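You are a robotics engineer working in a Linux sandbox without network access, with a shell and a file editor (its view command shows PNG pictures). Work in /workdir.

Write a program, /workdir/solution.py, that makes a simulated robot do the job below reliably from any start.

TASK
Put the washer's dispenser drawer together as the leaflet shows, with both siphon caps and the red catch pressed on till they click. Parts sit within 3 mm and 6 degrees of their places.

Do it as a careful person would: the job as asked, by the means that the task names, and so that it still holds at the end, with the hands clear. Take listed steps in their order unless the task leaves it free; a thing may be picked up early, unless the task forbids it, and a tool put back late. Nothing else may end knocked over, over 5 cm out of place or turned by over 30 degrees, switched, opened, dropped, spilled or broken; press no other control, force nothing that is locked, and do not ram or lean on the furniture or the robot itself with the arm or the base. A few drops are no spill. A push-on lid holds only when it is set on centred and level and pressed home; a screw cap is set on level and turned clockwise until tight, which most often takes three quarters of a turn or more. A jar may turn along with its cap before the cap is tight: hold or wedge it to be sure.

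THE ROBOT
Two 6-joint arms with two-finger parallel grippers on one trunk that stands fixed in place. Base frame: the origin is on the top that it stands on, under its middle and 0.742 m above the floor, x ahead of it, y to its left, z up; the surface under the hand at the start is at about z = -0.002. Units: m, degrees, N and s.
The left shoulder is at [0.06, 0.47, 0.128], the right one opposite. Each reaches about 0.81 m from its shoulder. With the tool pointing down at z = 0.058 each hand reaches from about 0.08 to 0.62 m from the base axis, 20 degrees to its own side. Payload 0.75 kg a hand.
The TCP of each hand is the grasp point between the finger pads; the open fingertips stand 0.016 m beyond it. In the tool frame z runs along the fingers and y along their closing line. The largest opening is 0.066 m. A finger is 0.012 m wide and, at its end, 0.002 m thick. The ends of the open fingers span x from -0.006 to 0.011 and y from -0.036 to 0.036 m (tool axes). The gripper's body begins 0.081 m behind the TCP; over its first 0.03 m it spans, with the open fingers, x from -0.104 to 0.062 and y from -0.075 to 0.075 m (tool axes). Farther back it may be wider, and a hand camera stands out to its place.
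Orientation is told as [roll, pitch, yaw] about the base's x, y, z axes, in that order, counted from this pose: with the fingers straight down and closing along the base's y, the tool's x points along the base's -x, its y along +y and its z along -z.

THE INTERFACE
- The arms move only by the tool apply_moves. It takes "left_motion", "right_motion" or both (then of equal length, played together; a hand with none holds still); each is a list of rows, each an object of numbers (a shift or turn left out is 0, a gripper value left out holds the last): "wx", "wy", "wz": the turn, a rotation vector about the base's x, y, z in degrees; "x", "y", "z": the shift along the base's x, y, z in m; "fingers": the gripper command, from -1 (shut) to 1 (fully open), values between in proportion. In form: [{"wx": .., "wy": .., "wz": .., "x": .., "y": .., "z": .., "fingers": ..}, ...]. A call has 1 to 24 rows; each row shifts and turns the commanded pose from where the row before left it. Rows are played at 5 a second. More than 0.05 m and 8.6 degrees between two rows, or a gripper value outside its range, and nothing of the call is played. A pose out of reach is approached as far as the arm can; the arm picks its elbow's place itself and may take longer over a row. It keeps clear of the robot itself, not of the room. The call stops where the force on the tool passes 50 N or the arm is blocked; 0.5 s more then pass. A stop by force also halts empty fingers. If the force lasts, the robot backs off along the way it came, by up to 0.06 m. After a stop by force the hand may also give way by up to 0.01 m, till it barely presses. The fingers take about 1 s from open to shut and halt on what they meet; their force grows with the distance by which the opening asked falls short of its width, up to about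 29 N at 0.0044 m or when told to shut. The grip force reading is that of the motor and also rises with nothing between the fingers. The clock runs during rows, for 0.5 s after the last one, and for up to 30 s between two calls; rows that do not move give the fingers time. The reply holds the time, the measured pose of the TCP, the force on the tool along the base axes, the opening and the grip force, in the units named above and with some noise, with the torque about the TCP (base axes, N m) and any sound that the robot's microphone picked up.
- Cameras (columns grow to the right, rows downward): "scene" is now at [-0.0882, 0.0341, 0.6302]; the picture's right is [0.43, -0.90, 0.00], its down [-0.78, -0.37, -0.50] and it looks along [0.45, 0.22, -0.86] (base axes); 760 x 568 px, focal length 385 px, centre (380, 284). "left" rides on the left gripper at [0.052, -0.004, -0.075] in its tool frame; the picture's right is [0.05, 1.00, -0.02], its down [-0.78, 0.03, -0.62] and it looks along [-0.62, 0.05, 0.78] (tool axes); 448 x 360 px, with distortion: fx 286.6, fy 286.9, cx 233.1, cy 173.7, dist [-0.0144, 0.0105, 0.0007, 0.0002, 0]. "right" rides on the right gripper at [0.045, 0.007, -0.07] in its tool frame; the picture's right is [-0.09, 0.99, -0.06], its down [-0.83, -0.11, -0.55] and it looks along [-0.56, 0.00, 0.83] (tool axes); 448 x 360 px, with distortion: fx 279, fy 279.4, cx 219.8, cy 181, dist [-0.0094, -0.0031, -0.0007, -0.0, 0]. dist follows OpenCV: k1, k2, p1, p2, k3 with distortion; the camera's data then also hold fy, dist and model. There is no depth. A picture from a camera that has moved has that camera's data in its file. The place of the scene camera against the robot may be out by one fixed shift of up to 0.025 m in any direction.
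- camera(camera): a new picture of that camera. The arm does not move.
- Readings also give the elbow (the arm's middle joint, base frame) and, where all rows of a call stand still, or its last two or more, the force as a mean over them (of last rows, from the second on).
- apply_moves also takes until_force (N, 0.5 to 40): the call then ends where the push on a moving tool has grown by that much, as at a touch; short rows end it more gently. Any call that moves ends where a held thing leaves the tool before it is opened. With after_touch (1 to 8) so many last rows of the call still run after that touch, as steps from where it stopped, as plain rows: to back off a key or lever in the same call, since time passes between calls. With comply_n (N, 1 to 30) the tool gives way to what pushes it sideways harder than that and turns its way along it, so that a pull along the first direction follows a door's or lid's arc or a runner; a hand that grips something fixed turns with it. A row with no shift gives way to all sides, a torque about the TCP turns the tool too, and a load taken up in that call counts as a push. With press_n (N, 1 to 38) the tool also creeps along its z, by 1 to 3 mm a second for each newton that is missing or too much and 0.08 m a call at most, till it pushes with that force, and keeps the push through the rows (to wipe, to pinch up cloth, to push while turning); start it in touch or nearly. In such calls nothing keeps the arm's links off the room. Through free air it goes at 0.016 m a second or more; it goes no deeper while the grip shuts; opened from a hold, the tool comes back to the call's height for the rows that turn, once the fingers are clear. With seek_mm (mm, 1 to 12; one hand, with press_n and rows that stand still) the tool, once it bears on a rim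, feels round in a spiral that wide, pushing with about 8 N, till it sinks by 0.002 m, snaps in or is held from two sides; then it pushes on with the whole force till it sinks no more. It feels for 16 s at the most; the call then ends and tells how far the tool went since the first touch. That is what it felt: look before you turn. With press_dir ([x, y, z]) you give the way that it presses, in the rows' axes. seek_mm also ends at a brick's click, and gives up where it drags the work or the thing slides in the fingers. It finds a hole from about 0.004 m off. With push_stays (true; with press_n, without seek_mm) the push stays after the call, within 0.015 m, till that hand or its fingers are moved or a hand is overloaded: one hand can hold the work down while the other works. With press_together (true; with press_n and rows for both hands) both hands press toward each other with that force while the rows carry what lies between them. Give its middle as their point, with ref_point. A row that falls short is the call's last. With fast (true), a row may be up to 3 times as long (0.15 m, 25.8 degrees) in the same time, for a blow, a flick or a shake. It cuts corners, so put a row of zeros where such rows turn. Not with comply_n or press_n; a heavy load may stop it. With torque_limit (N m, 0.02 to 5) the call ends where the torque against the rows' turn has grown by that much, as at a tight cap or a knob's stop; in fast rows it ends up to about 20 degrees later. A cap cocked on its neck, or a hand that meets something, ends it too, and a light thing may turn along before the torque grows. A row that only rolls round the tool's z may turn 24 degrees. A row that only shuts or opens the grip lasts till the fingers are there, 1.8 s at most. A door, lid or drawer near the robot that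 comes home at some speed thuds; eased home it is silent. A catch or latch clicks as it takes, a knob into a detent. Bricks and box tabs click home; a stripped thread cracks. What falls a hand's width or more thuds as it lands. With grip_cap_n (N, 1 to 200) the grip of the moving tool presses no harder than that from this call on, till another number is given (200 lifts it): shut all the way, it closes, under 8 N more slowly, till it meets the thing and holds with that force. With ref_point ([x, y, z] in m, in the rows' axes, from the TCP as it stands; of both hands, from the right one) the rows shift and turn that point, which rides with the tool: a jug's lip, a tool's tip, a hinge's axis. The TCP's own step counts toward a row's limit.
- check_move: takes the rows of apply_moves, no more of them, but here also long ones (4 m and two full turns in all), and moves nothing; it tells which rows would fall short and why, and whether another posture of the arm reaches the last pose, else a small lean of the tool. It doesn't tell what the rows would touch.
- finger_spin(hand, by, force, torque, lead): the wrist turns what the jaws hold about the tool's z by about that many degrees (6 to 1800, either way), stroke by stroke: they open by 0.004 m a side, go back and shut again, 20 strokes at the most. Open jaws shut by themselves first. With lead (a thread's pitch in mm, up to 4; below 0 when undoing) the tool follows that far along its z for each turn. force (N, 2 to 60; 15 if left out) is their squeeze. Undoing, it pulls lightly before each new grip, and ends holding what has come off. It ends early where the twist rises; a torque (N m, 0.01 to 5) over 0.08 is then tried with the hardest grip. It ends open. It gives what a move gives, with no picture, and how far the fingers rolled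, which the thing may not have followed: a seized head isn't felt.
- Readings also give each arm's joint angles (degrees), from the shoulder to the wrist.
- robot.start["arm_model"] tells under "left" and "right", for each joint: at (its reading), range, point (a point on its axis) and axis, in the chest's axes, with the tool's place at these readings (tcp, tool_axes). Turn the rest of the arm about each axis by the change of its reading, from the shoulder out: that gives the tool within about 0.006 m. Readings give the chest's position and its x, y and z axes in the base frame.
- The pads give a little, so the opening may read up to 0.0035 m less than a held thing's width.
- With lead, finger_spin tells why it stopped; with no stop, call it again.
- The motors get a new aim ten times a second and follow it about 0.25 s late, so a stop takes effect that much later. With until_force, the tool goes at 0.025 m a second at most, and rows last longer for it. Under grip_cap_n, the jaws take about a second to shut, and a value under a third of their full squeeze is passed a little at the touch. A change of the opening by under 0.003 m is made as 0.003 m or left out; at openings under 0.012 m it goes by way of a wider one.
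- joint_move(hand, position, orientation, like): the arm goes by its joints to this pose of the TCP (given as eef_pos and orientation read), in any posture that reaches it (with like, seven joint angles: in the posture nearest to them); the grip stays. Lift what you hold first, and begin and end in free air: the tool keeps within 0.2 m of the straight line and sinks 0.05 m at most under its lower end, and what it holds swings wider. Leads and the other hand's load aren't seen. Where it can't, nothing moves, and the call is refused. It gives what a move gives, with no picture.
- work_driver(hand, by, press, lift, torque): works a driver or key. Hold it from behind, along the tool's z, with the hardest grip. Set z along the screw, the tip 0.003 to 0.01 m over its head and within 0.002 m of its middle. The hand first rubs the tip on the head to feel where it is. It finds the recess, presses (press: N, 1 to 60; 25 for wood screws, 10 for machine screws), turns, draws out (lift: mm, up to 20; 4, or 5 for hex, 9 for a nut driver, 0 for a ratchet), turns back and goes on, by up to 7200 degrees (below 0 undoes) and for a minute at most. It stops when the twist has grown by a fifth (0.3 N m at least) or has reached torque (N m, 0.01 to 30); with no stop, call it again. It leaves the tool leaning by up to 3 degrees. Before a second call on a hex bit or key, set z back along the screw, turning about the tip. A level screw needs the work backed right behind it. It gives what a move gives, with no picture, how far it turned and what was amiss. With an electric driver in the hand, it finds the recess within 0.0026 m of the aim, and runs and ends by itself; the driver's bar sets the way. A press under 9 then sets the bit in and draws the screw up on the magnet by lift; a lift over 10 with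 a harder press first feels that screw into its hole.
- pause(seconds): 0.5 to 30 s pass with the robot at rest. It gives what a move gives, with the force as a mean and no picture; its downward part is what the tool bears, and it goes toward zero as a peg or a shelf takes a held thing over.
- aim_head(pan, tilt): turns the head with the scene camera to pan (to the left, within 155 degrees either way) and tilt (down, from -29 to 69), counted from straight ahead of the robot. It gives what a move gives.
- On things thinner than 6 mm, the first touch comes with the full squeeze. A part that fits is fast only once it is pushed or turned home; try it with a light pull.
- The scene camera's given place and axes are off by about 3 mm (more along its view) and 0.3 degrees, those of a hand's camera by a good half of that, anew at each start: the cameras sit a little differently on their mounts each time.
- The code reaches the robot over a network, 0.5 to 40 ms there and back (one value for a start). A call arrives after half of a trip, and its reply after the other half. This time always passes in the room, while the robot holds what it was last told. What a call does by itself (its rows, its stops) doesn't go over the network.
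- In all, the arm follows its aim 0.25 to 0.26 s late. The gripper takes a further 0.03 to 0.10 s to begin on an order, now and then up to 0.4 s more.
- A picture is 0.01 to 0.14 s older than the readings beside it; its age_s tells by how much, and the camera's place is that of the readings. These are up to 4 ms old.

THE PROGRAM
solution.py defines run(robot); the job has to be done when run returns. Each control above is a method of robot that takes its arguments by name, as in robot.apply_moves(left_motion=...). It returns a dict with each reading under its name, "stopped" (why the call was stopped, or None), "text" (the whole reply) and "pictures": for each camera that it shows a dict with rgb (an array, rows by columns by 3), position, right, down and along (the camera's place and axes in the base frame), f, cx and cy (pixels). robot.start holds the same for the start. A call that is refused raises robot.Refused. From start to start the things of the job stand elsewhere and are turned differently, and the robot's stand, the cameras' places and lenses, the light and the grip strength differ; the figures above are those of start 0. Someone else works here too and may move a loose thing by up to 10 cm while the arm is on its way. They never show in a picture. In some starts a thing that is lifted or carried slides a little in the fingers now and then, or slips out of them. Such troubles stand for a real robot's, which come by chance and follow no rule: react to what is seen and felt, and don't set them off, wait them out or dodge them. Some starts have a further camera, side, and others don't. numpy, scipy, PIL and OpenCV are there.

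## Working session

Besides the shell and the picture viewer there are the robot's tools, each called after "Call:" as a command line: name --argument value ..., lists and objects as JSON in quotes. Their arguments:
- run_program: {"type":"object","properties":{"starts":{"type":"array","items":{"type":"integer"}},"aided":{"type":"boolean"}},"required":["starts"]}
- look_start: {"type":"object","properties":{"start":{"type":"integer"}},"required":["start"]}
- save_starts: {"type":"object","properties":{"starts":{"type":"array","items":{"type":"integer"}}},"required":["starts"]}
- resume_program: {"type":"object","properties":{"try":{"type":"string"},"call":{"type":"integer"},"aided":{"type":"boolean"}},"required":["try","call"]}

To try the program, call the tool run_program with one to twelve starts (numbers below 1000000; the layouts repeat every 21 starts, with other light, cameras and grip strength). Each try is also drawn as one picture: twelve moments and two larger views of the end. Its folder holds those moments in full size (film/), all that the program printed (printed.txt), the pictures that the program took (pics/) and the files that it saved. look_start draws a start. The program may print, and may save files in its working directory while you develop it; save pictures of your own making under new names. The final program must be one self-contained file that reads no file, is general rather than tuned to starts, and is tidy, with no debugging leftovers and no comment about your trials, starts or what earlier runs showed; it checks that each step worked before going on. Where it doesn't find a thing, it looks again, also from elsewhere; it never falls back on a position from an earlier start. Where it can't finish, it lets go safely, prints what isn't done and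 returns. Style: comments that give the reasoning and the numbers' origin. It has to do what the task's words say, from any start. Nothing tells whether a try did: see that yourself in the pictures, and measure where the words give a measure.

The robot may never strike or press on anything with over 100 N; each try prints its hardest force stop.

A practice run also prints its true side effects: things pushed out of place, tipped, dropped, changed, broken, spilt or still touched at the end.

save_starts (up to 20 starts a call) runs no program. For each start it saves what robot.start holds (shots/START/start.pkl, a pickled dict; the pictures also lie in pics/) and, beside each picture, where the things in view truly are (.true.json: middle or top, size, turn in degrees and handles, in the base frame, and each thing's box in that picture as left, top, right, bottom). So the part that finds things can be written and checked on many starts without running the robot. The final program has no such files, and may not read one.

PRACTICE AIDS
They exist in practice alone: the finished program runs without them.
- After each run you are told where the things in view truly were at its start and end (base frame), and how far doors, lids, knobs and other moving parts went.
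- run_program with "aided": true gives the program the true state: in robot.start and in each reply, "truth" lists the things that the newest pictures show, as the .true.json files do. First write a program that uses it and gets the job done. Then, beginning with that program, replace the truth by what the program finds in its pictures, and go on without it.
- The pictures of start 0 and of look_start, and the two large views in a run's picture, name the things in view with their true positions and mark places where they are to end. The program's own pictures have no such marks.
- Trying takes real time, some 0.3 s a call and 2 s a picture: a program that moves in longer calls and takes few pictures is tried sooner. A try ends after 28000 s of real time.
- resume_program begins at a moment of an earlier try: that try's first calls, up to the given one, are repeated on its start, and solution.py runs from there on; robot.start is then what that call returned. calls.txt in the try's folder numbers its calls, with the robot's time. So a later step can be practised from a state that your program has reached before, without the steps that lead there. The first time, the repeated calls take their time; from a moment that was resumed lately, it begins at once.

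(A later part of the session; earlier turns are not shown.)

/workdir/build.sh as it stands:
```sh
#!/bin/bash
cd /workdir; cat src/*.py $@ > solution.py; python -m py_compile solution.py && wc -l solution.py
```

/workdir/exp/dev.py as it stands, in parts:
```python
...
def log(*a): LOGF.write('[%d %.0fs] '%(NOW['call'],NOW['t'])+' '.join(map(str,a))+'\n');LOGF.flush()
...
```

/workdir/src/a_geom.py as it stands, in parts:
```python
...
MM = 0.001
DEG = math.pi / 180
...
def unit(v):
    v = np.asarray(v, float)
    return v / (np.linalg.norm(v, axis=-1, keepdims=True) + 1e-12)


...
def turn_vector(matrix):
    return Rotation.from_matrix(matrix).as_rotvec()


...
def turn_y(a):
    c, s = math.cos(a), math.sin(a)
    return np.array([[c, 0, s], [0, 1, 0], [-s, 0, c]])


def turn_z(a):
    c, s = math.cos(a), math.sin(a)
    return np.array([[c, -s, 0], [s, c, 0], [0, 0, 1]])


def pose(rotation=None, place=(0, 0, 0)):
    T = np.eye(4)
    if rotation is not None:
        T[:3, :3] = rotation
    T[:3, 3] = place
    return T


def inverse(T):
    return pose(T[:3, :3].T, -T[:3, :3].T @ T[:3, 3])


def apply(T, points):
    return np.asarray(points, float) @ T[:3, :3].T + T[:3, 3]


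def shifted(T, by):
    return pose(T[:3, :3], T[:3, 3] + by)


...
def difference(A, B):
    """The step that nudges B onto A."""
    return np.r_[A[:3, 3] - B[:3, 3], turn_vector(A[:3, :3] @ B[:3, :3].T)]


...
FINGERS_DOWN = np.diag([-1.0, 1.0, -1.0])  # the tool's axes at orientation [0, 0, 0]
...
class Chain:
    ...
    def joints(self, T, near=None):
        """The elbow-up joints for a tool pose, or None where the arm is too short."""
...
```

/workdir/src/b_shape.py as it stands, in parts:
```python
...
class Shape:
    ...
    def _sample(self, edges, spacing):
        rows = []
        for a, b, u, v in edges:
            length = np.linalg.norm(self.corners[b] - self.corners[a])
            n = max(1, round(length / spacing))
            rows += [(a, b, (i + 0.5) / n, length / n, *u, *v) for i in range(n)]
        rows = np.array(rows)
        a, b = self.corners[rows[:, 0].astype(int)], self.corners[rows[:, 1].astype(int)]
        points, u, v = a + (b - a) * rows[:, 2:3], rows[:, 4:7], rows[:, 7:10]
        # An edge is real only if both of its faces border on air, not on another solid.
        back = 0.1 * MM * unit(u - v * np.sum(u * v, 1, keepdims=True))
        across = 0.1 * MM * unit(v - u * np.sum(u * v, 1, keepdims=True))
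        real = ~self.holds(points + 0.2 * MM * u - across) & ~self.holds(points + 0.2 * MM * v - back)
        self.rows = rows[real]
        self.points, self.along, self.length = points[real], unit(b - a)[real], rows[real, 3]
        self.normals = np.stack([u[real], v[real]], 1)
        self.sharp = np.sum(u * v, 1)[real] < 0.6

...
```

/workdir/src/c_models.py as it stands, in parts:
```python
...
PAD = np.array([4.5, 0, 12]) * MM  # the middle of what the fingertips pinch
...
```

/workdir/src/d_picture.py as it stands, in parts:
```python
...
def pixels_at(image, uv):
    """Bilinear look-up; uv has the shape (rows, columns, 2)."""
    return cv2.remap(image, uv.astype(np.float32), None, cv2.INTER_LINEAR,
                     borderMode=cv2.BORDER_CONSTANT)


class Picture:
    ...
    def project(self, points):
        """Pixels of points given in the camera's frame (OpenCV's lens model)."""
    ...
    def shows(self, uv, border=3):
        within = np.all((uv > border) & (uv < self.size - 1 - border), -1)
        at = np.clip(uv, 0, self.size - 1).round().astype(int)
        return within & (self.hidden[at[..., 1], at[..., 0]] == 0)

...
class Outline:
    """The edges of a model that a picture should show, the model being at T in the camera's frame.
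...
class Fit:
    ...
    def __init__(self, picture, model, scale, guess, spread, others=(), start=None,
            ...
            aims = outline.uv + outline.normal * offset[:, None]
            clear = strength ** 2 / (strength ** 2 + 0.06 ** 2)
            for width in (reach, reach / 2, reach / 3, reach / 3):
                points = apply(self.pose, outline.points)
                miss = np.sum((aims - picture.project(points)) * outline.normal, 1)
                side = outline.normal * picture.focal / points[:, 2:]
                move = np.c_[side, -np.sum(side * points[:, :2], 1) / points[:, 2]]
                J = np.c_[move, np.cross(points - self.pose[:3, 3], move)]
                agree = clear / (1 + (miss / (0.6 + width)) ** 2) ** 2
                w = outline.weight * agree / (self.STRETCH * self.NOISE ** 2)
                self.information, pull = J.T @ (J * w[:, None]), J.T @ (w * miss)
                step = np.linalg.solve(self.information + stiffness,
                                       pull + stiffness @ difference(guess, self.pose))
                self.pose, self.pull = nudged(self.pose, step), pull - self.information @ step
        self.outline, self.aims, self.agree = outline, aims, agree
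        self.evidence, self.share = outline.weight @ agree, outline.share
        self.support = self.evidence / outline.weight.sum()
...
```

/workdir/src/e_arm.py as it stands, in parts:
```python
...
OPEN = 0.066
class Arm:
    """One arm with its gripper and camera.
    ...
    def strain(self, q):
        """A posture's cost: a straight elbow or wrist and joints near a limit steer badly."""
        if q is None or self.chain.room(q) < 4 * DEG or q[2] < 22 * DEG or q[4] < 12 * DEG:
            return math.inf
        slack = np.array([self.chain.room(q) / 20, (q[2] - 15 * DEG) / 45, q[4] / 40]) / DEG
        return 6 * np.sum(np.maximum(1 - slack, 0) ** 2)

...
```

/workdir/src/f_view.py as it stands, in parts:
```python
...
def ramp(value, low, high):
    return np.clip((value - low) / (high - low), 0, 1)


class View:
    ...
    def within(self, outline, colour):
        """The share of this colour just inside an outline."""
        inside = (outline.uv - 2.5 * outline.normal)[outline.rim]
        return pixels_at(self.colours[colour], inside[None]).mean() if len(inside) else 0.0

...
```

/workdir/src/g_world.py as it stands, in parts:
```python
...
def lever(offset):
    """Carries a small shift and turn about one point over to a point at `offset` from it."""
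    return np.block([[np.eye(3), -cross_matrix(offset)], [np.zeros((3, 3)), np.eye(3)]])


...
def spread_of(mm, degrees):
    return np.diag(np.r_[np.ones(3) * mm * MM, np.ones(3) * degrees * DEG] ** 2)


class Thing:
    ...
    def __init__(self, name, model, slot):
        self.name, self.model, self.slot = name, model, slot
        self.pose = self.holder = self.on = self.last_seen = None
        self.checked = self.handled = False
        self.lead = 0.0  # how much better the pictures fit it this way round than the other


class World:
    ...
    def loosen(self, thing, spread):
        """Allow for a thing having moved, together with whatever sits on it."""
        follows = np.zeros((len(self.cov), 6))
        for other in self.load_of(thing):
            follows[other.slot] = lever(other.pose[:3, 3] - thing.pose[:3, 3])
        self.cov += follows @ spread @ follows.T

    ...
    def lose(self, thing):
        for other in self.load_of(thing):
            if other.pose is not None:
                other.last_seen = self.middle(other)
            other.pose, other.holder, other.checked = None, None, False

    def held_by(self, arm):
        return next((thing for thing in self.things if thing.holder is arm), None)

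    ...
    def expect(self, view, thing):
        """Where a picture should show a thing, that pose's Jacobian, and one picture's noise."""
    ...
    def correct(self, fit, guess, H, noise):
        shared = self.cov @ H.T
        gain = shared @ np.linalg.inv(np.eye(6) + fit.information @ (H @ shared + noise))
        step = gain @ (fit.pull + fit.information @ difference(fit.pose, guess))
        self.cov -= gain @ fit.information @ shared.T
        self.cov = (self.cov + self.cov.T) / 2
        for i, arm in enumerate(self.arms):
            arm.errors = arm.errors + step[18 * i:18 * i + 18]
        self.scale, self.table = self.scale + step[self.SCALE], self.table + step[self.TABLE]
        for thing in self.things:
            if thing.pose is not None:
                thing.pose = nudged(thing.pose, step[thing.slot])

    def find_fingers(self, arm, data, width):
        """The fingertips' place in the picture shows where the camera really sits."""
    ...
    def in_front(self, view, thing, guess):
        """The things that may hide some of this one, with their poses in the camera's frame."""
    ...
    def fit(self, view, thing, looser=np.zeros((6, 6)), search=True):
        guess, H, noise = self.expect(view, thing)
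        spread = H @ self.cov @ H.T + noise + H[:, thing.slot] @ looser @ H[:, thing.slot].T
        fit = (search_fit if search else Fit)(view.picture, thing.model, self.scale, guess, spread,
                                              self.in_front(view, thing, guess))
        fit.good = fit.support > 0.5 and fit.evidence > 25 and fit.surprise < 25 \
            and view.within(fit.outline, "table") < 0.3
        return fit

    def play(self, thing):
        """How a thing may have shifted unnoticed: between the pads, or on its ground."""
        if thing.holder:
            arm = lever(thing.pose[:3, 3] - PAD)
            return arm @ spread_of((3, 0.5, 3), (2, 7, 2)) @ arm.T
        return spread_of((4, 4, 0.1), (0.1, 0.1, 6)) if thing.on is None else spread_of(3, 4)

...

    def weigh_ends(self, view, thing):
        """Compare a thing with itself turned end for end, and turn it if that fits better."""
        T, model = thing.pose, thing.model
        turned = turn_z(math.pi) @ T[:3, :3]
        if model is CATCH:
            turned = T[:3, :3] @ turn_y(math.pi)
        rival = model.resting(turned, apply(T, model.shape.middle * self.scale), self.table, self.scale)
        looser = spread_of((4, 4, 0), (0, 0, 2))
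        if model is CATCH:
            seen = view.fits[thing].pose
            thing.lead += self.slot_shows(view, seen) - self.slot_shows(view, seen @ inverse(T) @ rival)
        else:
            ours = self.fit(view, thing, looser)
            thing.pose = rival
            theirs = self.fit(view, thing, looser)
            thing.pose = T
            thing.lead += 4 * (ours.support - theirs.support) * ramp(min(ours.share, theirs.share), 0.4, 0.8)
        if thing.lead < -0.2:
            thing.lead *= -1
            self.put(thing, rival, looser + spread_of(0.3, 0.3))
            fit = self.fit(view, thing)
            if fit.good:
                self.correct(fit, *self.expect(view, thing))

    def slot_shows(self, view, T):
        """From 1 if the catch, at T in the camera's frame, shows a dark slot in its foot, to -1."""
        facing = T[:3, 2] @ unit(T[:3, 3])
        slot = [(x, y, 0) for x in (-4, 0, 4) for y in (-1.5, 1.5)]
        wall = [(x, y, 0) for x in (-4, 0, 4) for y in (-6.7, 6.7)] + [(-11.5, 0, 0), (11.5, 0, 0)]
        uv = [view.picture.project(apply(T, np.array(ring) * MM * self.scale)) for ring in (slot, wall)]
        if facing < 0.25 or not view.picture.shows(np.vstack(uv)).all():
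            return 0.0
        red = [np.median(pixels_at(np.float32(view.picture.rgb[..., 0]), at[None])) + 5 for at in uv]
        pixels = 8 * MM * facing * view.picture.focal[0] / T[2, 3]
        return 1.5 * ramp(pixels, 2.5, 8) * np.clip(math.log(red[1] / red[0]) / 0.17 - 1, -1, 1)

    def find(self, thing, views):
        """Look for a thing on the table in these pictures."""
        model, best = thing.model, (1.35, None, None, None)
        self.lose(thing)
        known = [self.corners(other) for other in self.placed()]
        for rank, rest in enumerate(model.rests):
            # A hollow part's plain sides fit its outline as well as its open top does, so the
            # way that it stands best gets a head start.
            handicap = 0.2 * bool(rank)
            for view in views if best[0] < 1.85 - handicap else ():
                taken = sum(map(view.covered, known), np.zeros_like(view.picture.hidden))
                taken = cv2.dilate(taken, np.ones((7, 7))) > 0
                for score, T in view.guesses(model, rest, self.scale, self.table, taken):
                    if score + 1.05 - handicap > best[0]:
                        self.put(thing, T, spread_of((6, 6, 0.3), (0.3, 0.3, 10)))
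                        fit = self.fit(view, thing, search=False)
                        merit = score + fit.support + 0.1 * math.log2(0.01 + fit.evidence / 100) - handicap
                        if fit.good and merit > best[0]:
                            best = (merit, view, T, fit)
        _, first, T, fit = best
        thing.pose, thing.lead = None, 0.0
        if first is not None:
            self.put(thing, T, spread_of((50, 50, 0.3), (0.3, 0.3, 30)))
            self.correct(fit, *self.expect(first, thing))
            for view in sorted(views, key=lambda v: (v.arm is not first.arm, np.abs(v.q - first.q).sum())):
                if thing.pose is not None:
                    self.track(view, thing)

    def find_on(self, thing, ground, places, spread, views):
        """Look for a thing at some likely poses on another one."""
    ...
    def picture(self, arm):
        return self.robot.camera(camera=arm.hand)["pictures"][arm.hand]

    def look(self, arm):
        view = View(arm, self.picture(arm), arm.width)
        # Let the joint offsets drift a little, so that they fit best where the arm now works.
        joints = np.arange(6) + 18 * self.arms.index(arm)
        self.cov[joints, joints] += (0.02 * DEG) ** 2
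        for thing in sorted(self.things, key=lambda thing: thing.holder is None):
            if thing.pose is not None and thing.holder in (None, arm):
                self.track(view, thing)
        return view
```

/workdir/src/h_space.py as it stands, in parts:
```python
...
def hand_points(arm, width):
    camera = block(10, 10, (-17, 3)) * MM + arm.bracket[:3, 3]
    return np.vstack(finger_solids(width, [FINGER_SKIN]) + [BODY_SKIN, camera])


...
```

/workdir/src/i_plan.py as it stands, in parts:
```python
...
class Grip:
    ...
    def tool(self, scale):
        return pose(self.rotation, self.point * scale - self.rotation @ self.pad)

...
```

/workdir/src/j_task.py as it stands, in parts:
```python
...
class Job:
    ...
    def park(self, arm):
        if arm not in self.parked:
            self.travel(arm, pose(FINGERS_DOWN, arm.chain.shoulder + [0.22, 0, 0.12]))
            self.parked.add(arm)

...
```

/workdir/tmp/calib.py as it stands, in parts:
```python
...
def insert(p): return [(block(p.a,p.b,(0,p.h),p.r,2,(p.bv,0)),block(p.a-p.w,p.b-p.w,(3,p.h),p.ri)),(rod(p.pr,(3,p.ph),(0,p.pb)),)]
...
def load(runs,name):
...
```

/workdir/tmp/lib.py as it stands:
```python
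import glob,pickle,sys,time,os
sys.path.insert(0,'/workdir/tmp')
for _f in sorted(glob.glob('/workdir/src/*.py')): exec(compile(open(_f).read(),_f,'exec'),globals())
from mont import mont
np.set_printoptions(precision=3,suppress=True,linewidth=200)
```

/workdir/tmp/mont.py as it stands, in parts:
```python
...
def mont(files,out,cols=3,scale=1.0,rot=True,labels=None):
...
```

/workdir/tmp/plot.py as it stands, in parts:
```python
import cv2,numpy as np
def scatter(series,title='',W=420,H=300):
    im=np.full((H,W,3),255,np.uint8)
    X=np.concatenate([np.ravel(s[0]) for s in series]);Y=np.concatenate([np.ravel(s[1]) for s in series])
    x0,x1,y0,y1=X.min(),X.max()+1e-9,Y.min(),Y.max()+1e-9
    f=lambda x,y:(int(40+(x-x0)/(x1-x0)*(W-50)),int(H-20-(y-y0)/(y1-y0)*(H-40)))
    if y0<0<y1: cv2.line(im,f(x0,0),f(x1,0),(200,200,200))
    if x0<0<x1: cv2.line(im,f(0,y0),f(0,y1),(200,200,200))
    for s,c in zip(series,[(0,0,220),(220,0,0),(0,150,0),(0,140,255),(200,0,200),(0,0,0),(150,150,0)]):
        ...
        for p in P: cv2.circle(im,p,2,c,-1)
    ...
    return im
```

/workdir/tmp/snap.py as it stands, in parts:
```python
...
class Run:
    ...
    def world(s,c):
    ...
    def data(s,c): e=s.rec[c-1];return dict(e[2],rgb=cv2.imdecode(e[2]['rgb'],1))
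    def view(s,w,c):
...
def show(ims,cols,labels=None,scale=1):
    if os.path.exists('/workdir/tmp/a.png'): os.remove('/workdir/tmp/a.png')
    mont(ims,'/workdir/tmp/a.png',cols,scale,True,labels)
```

```bash
cd /workdir && grep "TEXT" runs/010_start0/log.txt | sed -n '4,5p' | cut -c1-420; cat > exp/body.py <<'EOF'

import pickle
def run(robot):
    j=Job(robot);w=j.world;rng=np.random.default_rng(1);OUT=[]
    for a in w.arms[::-1]: j.park(a)
    while len(OUT)<700:
        pole=len(OUT)%3==2;a=w.arms[int(pole and rng.random()<.5)]
        r=rng.uniform(.07,.2) if pole else rng.uniform(.1,.3);az=rng.uniform(-100,100)*DEG
        p=np.r_[(np.zeros(2) if pole else a.chain.shoulder[:2])+r*np.array([math.cos(az),math.sin(az)]),rng.uniform(.01,.14)]
        T=pose(turn_z(rng.uniform(0,6.3))@FINGERS_DOWN@turn_y(rng.uniform(-25,55)*DEG),p);q=a.chain.joints(T)
        if a.strain(q)>4: continue
        rows=[];at=a.command
        for qq in np.linspace(a.q,q,7)[1:]:
            U=a.chain.tool(qq);rows.append(dict(zip(("x","y","z","wx","wy","wz"),(difference(U,at)/np.repeat([1,DEG],3)).tolist())));at=U
        try: r=robot.check_move(**{a.hand+'_motion':rows})
        except robot.Refused as e: r=dict(text='REF '+str(e))
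        OUT.append((a.hand,pole,T,q,r['text']))
    pickle.dump(OUT,open('body.pkl','wb'));print(OUT[0][4][:300])
EOF
./build.sh exp/body.py
```

```text
[480 734s]   TEXT None ["left hand out of reach, approached as far as the arm can: row 21 (row 21: the arm would meet the robot's body; short by 0.004 m and 2.0 degrees)"]
[494 750s]   TEXT None ["left hand out of reach, approached as far as the arm can: row 2 (row 2: the arm would meet the robot's body; short by 0.01 m and 2.0 degrees)"]
1760 solution.py
```

Call:
run_program --starts '[0]' --aided true

```text
start 0: the program ran to its end; ended at 5 s after 702 calls; force stops 0; side effects: none; picture: runs/011_start0/film.png
truly, at the start (base frame, m): dispenser drawer middle [0.152, 0.225, 0.026], turned 25.0 degrees; softener insert middle [0.35, 0.165, 0.021], turned -172.0 degrees; bleach insert middle [0.355, 0.329, 0.021], turned 147.0 degrees; liquid gate middle [0.249, -0.031, 0.031], turned 117.0 degrees; fascia panel middle [0.299, -0.131, 0.033], turned -179.0 degrees; softener siphon cap middle [0.297, 0.489, 0.009], turned -176.0 degrees; bleach siphon cap middle [0.208, 0.5, 0.009], turned 54.0 degrees; release catch middle [0.158, -0.06, 0.007], turned -137.0 degrees; descaler sachets box middle [0.55, 0.7, 0.06], turned 159.0 degrees; dispenser drawer leaflet middle [0.542, 0.132, 0.125], turned -95.0 degrees
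truly, at the end (base frame, m): dispenser drawer middle [0.152, 0.225, 0.026], turned 25.0 degrees; softener insert middle [0.35, 0.165, 0.021], turned -172.0 degrees; bleach insert middle [0.355, 0.329, 0.021], turned 147.0 degrees; liquid gate middle [0.249, -0.031, 0.031], turned 117.0 degrees; fascia panel middle [0.299, -0.131, 0.033], turned -179.0 degrees; softener siphon cap middle [0.297, 0.489, 0.009], turned -176.0 degrees; bleach siphon cap middle [0.208, 0.5, 0.009], turned 54.0 degrees; release catch middle [0.158, -0.06, 0.007], turned -137.0 degrees; descaler sachets box middle [0.55, 0.7, 0.06], turned 159.0 degrees
every row is in reach
```

```bash
cd /workdir && python - <<'EOF'
import sys,re,collections;sys.path.insert(0,'/workdir/tmp')
from snap import *
O=pickle.load(open('runs/011_start0/body.pkl','rb'));R=Run('10_0');A={h:Arm(NS(start=R.start),h) for h in('left','right')}
for k,n in collections.Counter(re.sub(r'[-\d.]+','#',o[4])[:230] for o in O).most_common(5): print(n,k)
for pole in(0,1):
    S=[o for o in O if o[1]==pole and('every row' in o[4] or re.search(r'row 6',o[4]))];y=np.array(['every row' not in o[4] for o in S]);print(pole,len(S),y.sum())
    res=[]
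    for part,P in(('all',hand_points(A['left'],OPEN)),('axis',np.array([[0,0,z] for z in np.linspace(0,-.2,21)])),('nocam',np.array([p for p in hand_points(A['left'],OPEN) if abs(p[0])<.036]))):
      X=[apply(o[2],P)-np.r_[np.zeros(2) if pole else A['left'].chain.shoulder[:2],0] for o in S]
      for cx in(-.06,-.04,-.02,0,.02):
        for z0,z1 in((0,.04),(0,.08),(0,.13),(0,.2),(0,.5),(.08,.13),(.128,.128),(.128,.5)):
            d=np.array([np.sqrt((x[:,0]-cx)**2+x[:,1]**2+(x[:,2]-x[:,2].clip(z0,z1))**2).min() for x in X])
            e,t=min((((d<t)!=y).sum(),t) for t in d);res.append((e,part,cx,z0,z1,round(t,3),round(d[y].max(),3) if y.any() else 0))
    print(sorted(res)[:5])
EOF
```

```text
547 every row is in reach
54 left hand would fall short: row # (row #: the arm would meet the robot's body; short by # m and # degrees; no clear posture reaches the last pose from here; it does with the tool turned by [#, #, #] degrees about the base axes)
41 left hand would fall short: row #, # (row #: the arm would meet the robot's body; short by # m and # degrees; no clear posture reaches the last pose from here)
27 left hand would fall short: row # (row #: the arm would meet the robot's body; short by # m and # degrees; no clear posture reaches the last pose from here)
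15 right hand would fall short: row # (row #: the arm would meet the robot's body; short by # m and # degrees; no clear posture reaches the last pose from here; it does with the tool turned by [#, #, #] degrees about the base axes)
0 424 60
[(np.int64(21), 'all', 0, 0, 0.04, np.float64(0.107), np.float64(0.129)), (np.int64(26), 'all', 0.02, 0, 0.04, np.float64(0.103), np.float64(0.128)), (np.int64(27), 'all', -0.02, 0, 0.04, np.float64(0.108), np.float64(0.131)), (np.int64(28), 'nocam', 0, 0, 0.04, np.float64(0.107), np.float64(0.157)), (np.int64(30), 'nocam', 0.02, 0, 0.04, np.float64(0.103), np.float64(0.142))]
1 232 49
[(np.int64(10), 'all', -0.02, 0, 0.13, np.float64(0.035), np.float64(0.068)), (np.int64(10), 'all', -0.02, 0.08, 0.13, np.float64(0.035), np.float64(0.077)), (np.int64(11), 'all', -0.02, 0.128, 0.128, np.float64(0.04), np.float64(0.094)), (np.int64(12), 'all', -0.04, 0.128, 0.128, np.float64(0.047), np.float64(0.112)), (np.int64(13), 'all', -0.04, 0, 0.13, np.float64(0.043), np.float64(0.087))]
```

```bash
cd /workdir && cat > tmp/body.py <<'EOF'
import sys,re,collections;sys.path.insert(0,'/workdir/tmp')
from snap import *
from plot import *
O=pickle.load(open('runs/011_start0/body.pkl','rb'));R=Run('10_0');A={h:Arm(NS(start=R.start),h) for h in('left','right')}
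P=hand_points(A['left'],OPEN);ims=[]
for pole in(0,1):
    S=[o for o in O if o[1]==pole and('every row' in o[4] or re.search(r'6 \(row',o[4]))];y=np.array(['every row' not in o[4] for o in S])
    X=[apply(o[2],P)-np.r_[np.zeros(2) if pole else A['left'].chain.shoulder[:2],0] for o in S]
    F=np.vstack([x for x,b in zip(X,y) if not b]);F=F[(abs(F[:,:2]).max(1)<.2)&(F[:,2]<.4)]
    from scipy.spatial import cKDTree
    K=cKDTree(F);B=np.array([x[K.query(x)[0].argmax()] for x,b in zip(X,y) if b for x in [x[abs(x[:,:2]).max(1)<.2]] if len(x)]);print(y.sum(),len(B))
    rr=lambda X:np.hypot(X[:,0],X[:,1]);G=F[::7]
    ims.append(scatter([(rr(G),G[:,2]),(rr(B),B[:,2])],'r z',480,400))
    for lo,hi in((0,.05),(.05,.2)):
        k=(F[:,2]>lo)&(F[:,2]<hi);b=(B[:,2]>lo-.02*(lo==0))&(B[:,2]<hi);ims.append(scatter([F[k][::3].T[:2],B[b].T[:2]],'xy %g'%lo,480,400))
os.remove('tmp/a.png');mont(ims,'tmp/a.png',3,1,False)
EOF
python tmp/body.py
```

```text
103 103
50 50
```

View /workdir/tmp/a.png

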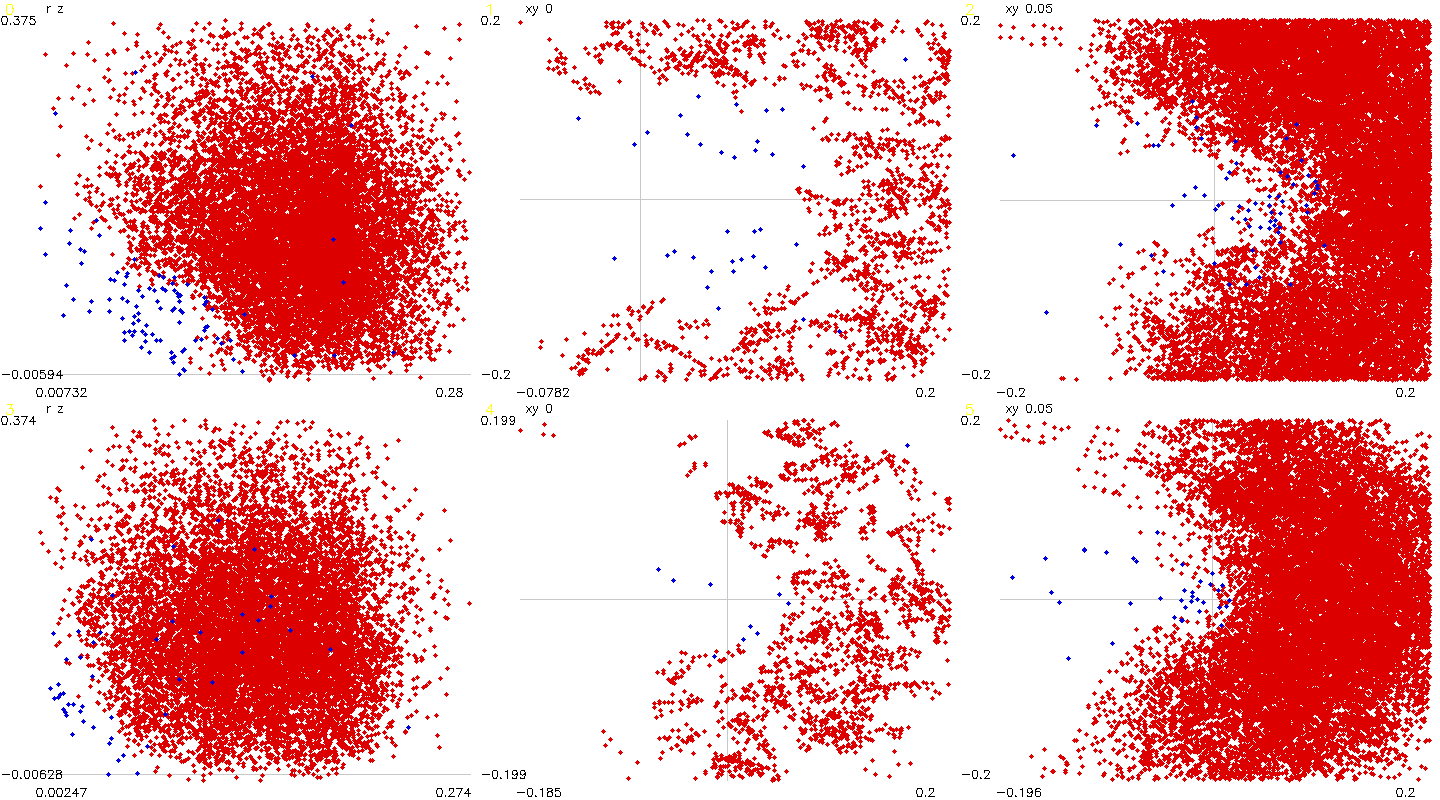

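```bash
cd /workdir && cat > tmp/ed.py <<'EOF'
import glob
def edit(f,*pairs):
    p=glob.glob('/workdir/src/%s_*.py'%f)[0] if len(f)==1 else '/workdir/'+f;s=open(p).read()
    for a,b in zip(pairs[::2],pairs[1::2]):
        if isinstance(a,tuple):
            i=s.index(a[0]);j=s.index(a[1],i+1) if a[1] else len(s);s=s[:i]+b+s[j:]
        else:
            assert s.count(a)==1,(s.count(a),a);s=s.replace(a,b)
    open(p,'w').write(s)
EOF
python - <<'EOF'
import sys;sys.path.insert(0,'/workdir/tmp')
from ed import edit
edit('d',"agree = clear / (1 + (miss / (0.6 + width)) ** 2) ** 2",
"""slack = 0.4 + width + 0.25 * MM * picture.focal[0] / points[:, 2]
                agree = clear / (1 + (miss / slack) ** 2) ** 2""")
edit('b',"n = max(1, round(length / spacing))","n = max(1 + (length > 2.5 * MM) + (length > 5 * MM), round(length / spacing))")
edit('g',("    def play(self, thing):","    def weigh_ends"),'''    def refit(self, view, thing, fit):
        """A clearly better fit, if the thing has shifted on its ground or between the pads."""
        before = thing.pose
        if thing.holder:
            # It can slide down and pivot about the line between the pads.
            down, about = -thing.holder.tool()[2, :3], lever(before[:3, 3] - PAD)
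            play = about @ spread_of((2.5, 0.3, 2.5), (1, 5, 1)) @ about.T
            starts = [(0.003 * slide + 0.002 * abs(pivot),
                       pose(turn_y(pivot * DEG), PAD + slide * MM * down) @ shifted(before, -PAD))
                      for slide in (0, 4, 8) for pivot in (0, -10, 10, -20, 20, -32, 32)]
        else:
            play = spread_of((4, 4, 0.1), (0.1, 0.1, 6)) if thing.on is None else spread_of(3, 4)
            starts = [(0, before)]
        best = (fit.support + 0.08 if fit.good else 0.6, before, fit)
        for handicap, thing.pose in starts:
            trial = self.fit(view, thing, play, search=not handicap)
            if trial.good and trial.support - handicap > best[0]:
                best = (trial.support - handicap, thing.pose, trial)
        thing.pose = best[1]
        if best[2] is not fit:
            self.loosen(thing, play)
        return best[2]

    def track(self, view, thing):
        """Use what a picture shows of a known thing."""
        guess = self.expect(view, thing)[0]
        expected = Outline(view.picture, thing.model, self.scale, guess, self.in_front(view, thing, guess))
        if expected.weight.sum() < 40:
            return
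        fit = self.fit(view, thing)
        if expected.share > 0.25 and not (fit.good and fit.support > 0.85):
            fit = self.refit(view, thing, fit)
        if fit.good:
            self.correct(fit, *self.expect(view, thing))
            view.fits[thing] = fit
            if thing.model.two_ended and thing.on is None and thing.holder is None and thing.lead < 3:
                self.weigh_ends(view, thing)
        elif expected.share > 0.3 and not thing.holder:
            view.missed.add(thing)
            thing.doubted |= view.within(expected, "table") > 0.4

''',
"""        fit.good = fit.support > 0.5 and fit.evidence > 25 and fit.surprise < 25 \\
            and view.within(fit.outline, "table") < 0.3
""","""        fit.good = fit.support > 0.5 and fit.evidence > 25 and fit.surprise < 25
""",
"if fit.good and merit > best[0]:","""if fit.good and merit > best[0] and view.within(fit.outline, "table") < 0.3:""",
"self.checked = self.handled = False","self.checked = self.doubted = self.handled = False",
"other.pose, other.holder, other.checked = None, None, False","""other.pose = other.holder = None
            other.checked = other.doubted = False""",
("    def slot_shows","    def find(self"),'''    def slot_shows(self, view, T):
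        """Positive if the catch, at T in the camera's frame, shows a slot in its foot, else negative.

        Across a slot the brightness changes; the grooves of the other end run that way and don't.
        """
        facing = T[:3, 2] @ unit(T[:3, 3])
        face = np.array([[(x, y, 0) for x in range(-5, 6)] for y in range(-7, 8)]) * MM * self.scale
        uv = view.picture.project(apply(T, face))
        if facing < 0.25 or not view.picture.shows(uv).all():
            return 0.0
        profile = np.log(pixels_at(np.float32(view.picture.rgb[..., 0]), uv).mean(1) + 5)
        uneven = np.ptp(profile - np.linspace(profile[0], profile[-1], len(profile)))
        pixels = np.linalg.norm(uv[0, 5] - uv[-1, 5])
        return 1.5 * ramp(pixels, 7, 22) * ramp(facing, 0.3, 0.7) * np.clip(uneven / 0.08 - 2.2, -1, 1)

''',
"""        for thing in sorted(self.things, key=lambda thing: thing.holder is None):
""","""        if self.held_by(arm):
            down = np.r_[arm.tool()[2, :3] * 1.2 * MM, 0, 0, 0]
            self.loosen(self.held_by(arm), np.outer(down, down) + spread_of(0.1, 0.15))
        for thing in sorted(self.things, key=lambda thing: thing.holder is None):
""",
"""                if thing.pose is not None:
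                    self.track(view, thing)

    def find_on""","""                self.track(view, thing)

    def find_on""",
"""                if thing.pose is not None:
                    self.track(view, thing)

    def note_bare""","""                self.track(view, thing)

    def note_bare""")
EOF
cat > tmp/t1.py <<'EOF'
from snap import *
def rel(A,B):
    return ' '.join('%.1f'%x for x in np.r_[(apply(A@inverse(B),PAD)-PAD)*1e3,turn_vector((A@inverse(B))[:3,:3])/DEG])
for r,seqs in(('10_0',((47,54),(261,266),(295,301),(405,430),(450,474),(650,690))),('10_7',((69,96),(249,257),(288,350)))):
    R=Run(r)
    for a,b in seqs:
        w=R.world(a);th=[t for t in w.things if t.holder][0];T0=th.pose;print(th.name)
        for c in [c for c in R.snap if a<=c<=b]:
            v=R.view(w,c);w.picture=lambda arm:R.data(c);t=time.time();v=w.look(v.arm)
            print('  ',c,'%.1fs'%(time.time()-t),rel(th.pose,T0),'|',' '.join('%s %.2f/%d/%.0f'%(t.name[:3],f.support,f.evidence,f.surprise) for t,f in v.fits.items()),[t.name for t in v.missed])
o=[]
for r,cs in(('10_7',range(205,290)),('10_0',range(240,296))):
  R=Run(r)
  for c in cs:
    if c not in R.snap: continue
    w=R.world(c);v=R.view(w,c);th=w['catch'];f=w.fit(v,th)
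    if f.good: o.append('%d %.1f'%(c,w.slot_shows(v,f.pose)+w.slot_shows(v,f.pose@pose(turn_y(np.pi),[0,0,.022*w.scale]))))
print(', '.join(o))
EOF
export OMP_NUM_THREADS=1 OPENBLAS_NUM_THREADS=1; python tmp/t1.py
```

```text
gate
   47 0.1s -1.3 0.1 -0.2 1.9 3.4 -0.1 | gat 0.86/227/5 fas 0.89/87/0 blo 0.93/293/0 cat 0.97/123/0 []
   51 0.3s -1.9 0.2 0.6 -1.2 3.4 -1.0 | gat 0.77/201/10 dra 0.89/604/1 ble 0.79/121/0 []
   54 0.3s -1.8 0.1 0.6 -1.3 3.4 -1.0 | gat 0.69/180/0 dra 0.92/591/0 ble 0.76/111/0 []
catch
   261 0.1s 0.3 0.0 0.2 -0.3 0.2 0.0 | cat 0.86/205/0 blo 0.85/203/1 []
   264 0.1s 0.3 0.0 0.3 -0.3 0.2 0.0 | cat 0.88/207/0 blo 0.88/129/1 []
   266 0.1s 0.3 0.0 0.2 -0.5 0.1 0.0 | cat 0.85/202/0 blo 0.86/138/1 []
catch
   295 0.1s -0.1 0.1 -0.2 0.2 -1.0 -0.4 | cat 0.96/186/0 []
   299 0.3s 0.4 0.1 1.3 0.1 5.7 -0.6 | cat 0.96/181/1 dra 0.88/1015/1 []
   301 0.1s 0.0 0.1 0.1 -0.5 -1.0 -0.7 | cat 0.86/165/3 dra 0.84/849/0 []
bleach insert
   405 0.4s 0.1 0.1 -0.4 0.0 -0.2 0.1 | ble 0.84/746/0 dra 0.73/436/0 sof 0.91/275/1 blo 0.60/129/0 []
   408 0.4s 0.2 0.1 2.4 -0.1 -0.3 0.0 | ble 0.81/731/6 dra 0.88/647/1 fas 0.76/120/0 sof 0.89/161/0 blo 0.81/221/1 []
   411 0.4s 0.2 0.2 2.6 -0.1 -0.4 -0.0 | ble 0.81/735/1 dra 0.82/715/1 fas 0.85/83/0 sof 0.90/169/0 blo 0.81/222/1 []
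softener insert
   450 0.1s 0.5 0.1 0.1 -0.1 0.1 -0.0 | sof 0.93/671/0 dra 0.83/83/1 sof 0.73/96/1 ble 0.66/79/1 []
   454 0.1s 0.6 0.1 5.5 -0.1 -0.1 -0.0 | sof 0.92/692/20 dra 0.94/198/1 fas 0.80/234/2 blo 0.84/271/1 []
   457 0.1s 0.7 0.1 6.0 -0.1 -0.2 -0.0 | sof 0.93/695/0 dra 0.92/210/0 fas 0.80/291/3 blo 0.82/255/1 []
   474 0.4s -1.0 0.2 5.3 -0.8 -27.1 -0.1 | sof 0.90/730/4 dra 0.73/141/9 fas 0.81/209/0 blo 0.80/248/1 []
fascia
   650 0.1s 0.0 0.1 0.8 0.4 -1.1 0.1 | fas 0.87/473/1 blo 0.80/560/1 []
   655 0.4s -0.6 0.0 0.6 0.3 0.1 0.2 | fas 0.79/359/11 dra 0.69/288/2 ble 0.83/171/0 blo 0.84/114/1 []
   658 0.4s -0.9 -0.1 0.4 0.2 0.6 0.3 | fas 0.80/352/3 dra 0.71/325/1 ble 0.85/155/0 blo 0.83/109/0 []
   677 0.4s -1.1 -0.1 0.5 0.1 0.9 0.3 | fas 0.78/343/1 dra 0.72/322/6 ble 0.87/129/1 blo 0.81/110/5 []
   690 0.4s -1.4 -0.1 0.1 0.2 -2.8 0.6 | fas 0.84/357/1 dra 0.73/344/5 ble 0.88/133/1 blo 0.78/103/1 []
gate
   69 0.3s 0.2 0.1 -0.1 -0.3 -0.2 0.2 | gat 0.83/214/0 sof 0.95/210/0 blo 0.88/298/0 []
   74 0.3s -0.6 0.1 2.1 -0.2 -0.4 0.1 | gat 0.62/152/5 dra 0.89/783/1 []
   76 0.3s -0.9 0.1 3.0 -0.2 -0.5 0.1 | gat 0.64/157/1 dra 0.88/767/1 []
   96 0.3s -1.0 0.1 3.0 -0.2 -0.4 0.1 | dra 0.88/830/8 []
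catch
   249 0.1s 0.1 0.2 0.0 -0.3 -1.2 -0.4 | cat 0.94/159/1 dra 0.91/519/4 []
   254 0.0s 0.1 0.2 0.0 -0.2 -1.5 -0.5 | cat 0.93/154/0 []
   257 0.1s 0.2 0.2 -0.0 -0.1 -1.6 -0.5 | cat 0.93/153/0 []
catch
   288 0.1s -0.2 0.4 0.1 -1.2 -0.6 -0.8 | cat 0.92/143/1 []
   292 0.1s -0.2 0.3 0.2 -0.6 -1.1 -0.7 | cat 0.86/135/1 dra 0.88/1175/1 sof 0.85/107/0 []
   294 0.1s -0.2 0.3 0.2 -0.3 -1.1 -0.7 | cat 0.85/134/0 dra 0.85/1250/1 []
   307 0.1s -0.2 0.2 0.2 -0.2 -1.0 -0.7 | cat 0.88/137/0 dra 0.85/1236/0 []
   320 0.1s -0.3 0.2 0.3 -0.2 -1.1 -0.6 | cat 0.88/137/0 dra 0.86/1225/0 []
   332 0.1s -0.4 0.2 0.4 -0.1 -1.1 -0.6 | cat 0.88/137/0 dra 0.86/1201/0 []
   338 0.2s -0.4 0.2 0.5 0.0 -1.2 -0.6 | cat 0.84/131/0 dra 0.86/1250/0 []
   350 0.1s -0.4 0.2 0.5 0.1 -1.2 -0.5 | cat 0.87/136/0 dra 0.87/1239/0 []
208 -0.1, 213 0.1, 216 -0.0, 220 -0.1, 226 0.0, 228 0.0, 234 0.0, 238 0.0, 242 0.0, 244 0.0, 249 0.2, 254 0.2, 257 0.2, 266 0.0, 270 1.5, 273 1.5, 279 -1.1, 282 -0.4, 288 -1.5, 240 0.1, 247 0.0, 251 0.0, 255 0.0, 261 0.1, 264 0.1, 266 0.1, 280 0.0, 287 -1.5, 289 -1.5, 295 -1.1
```

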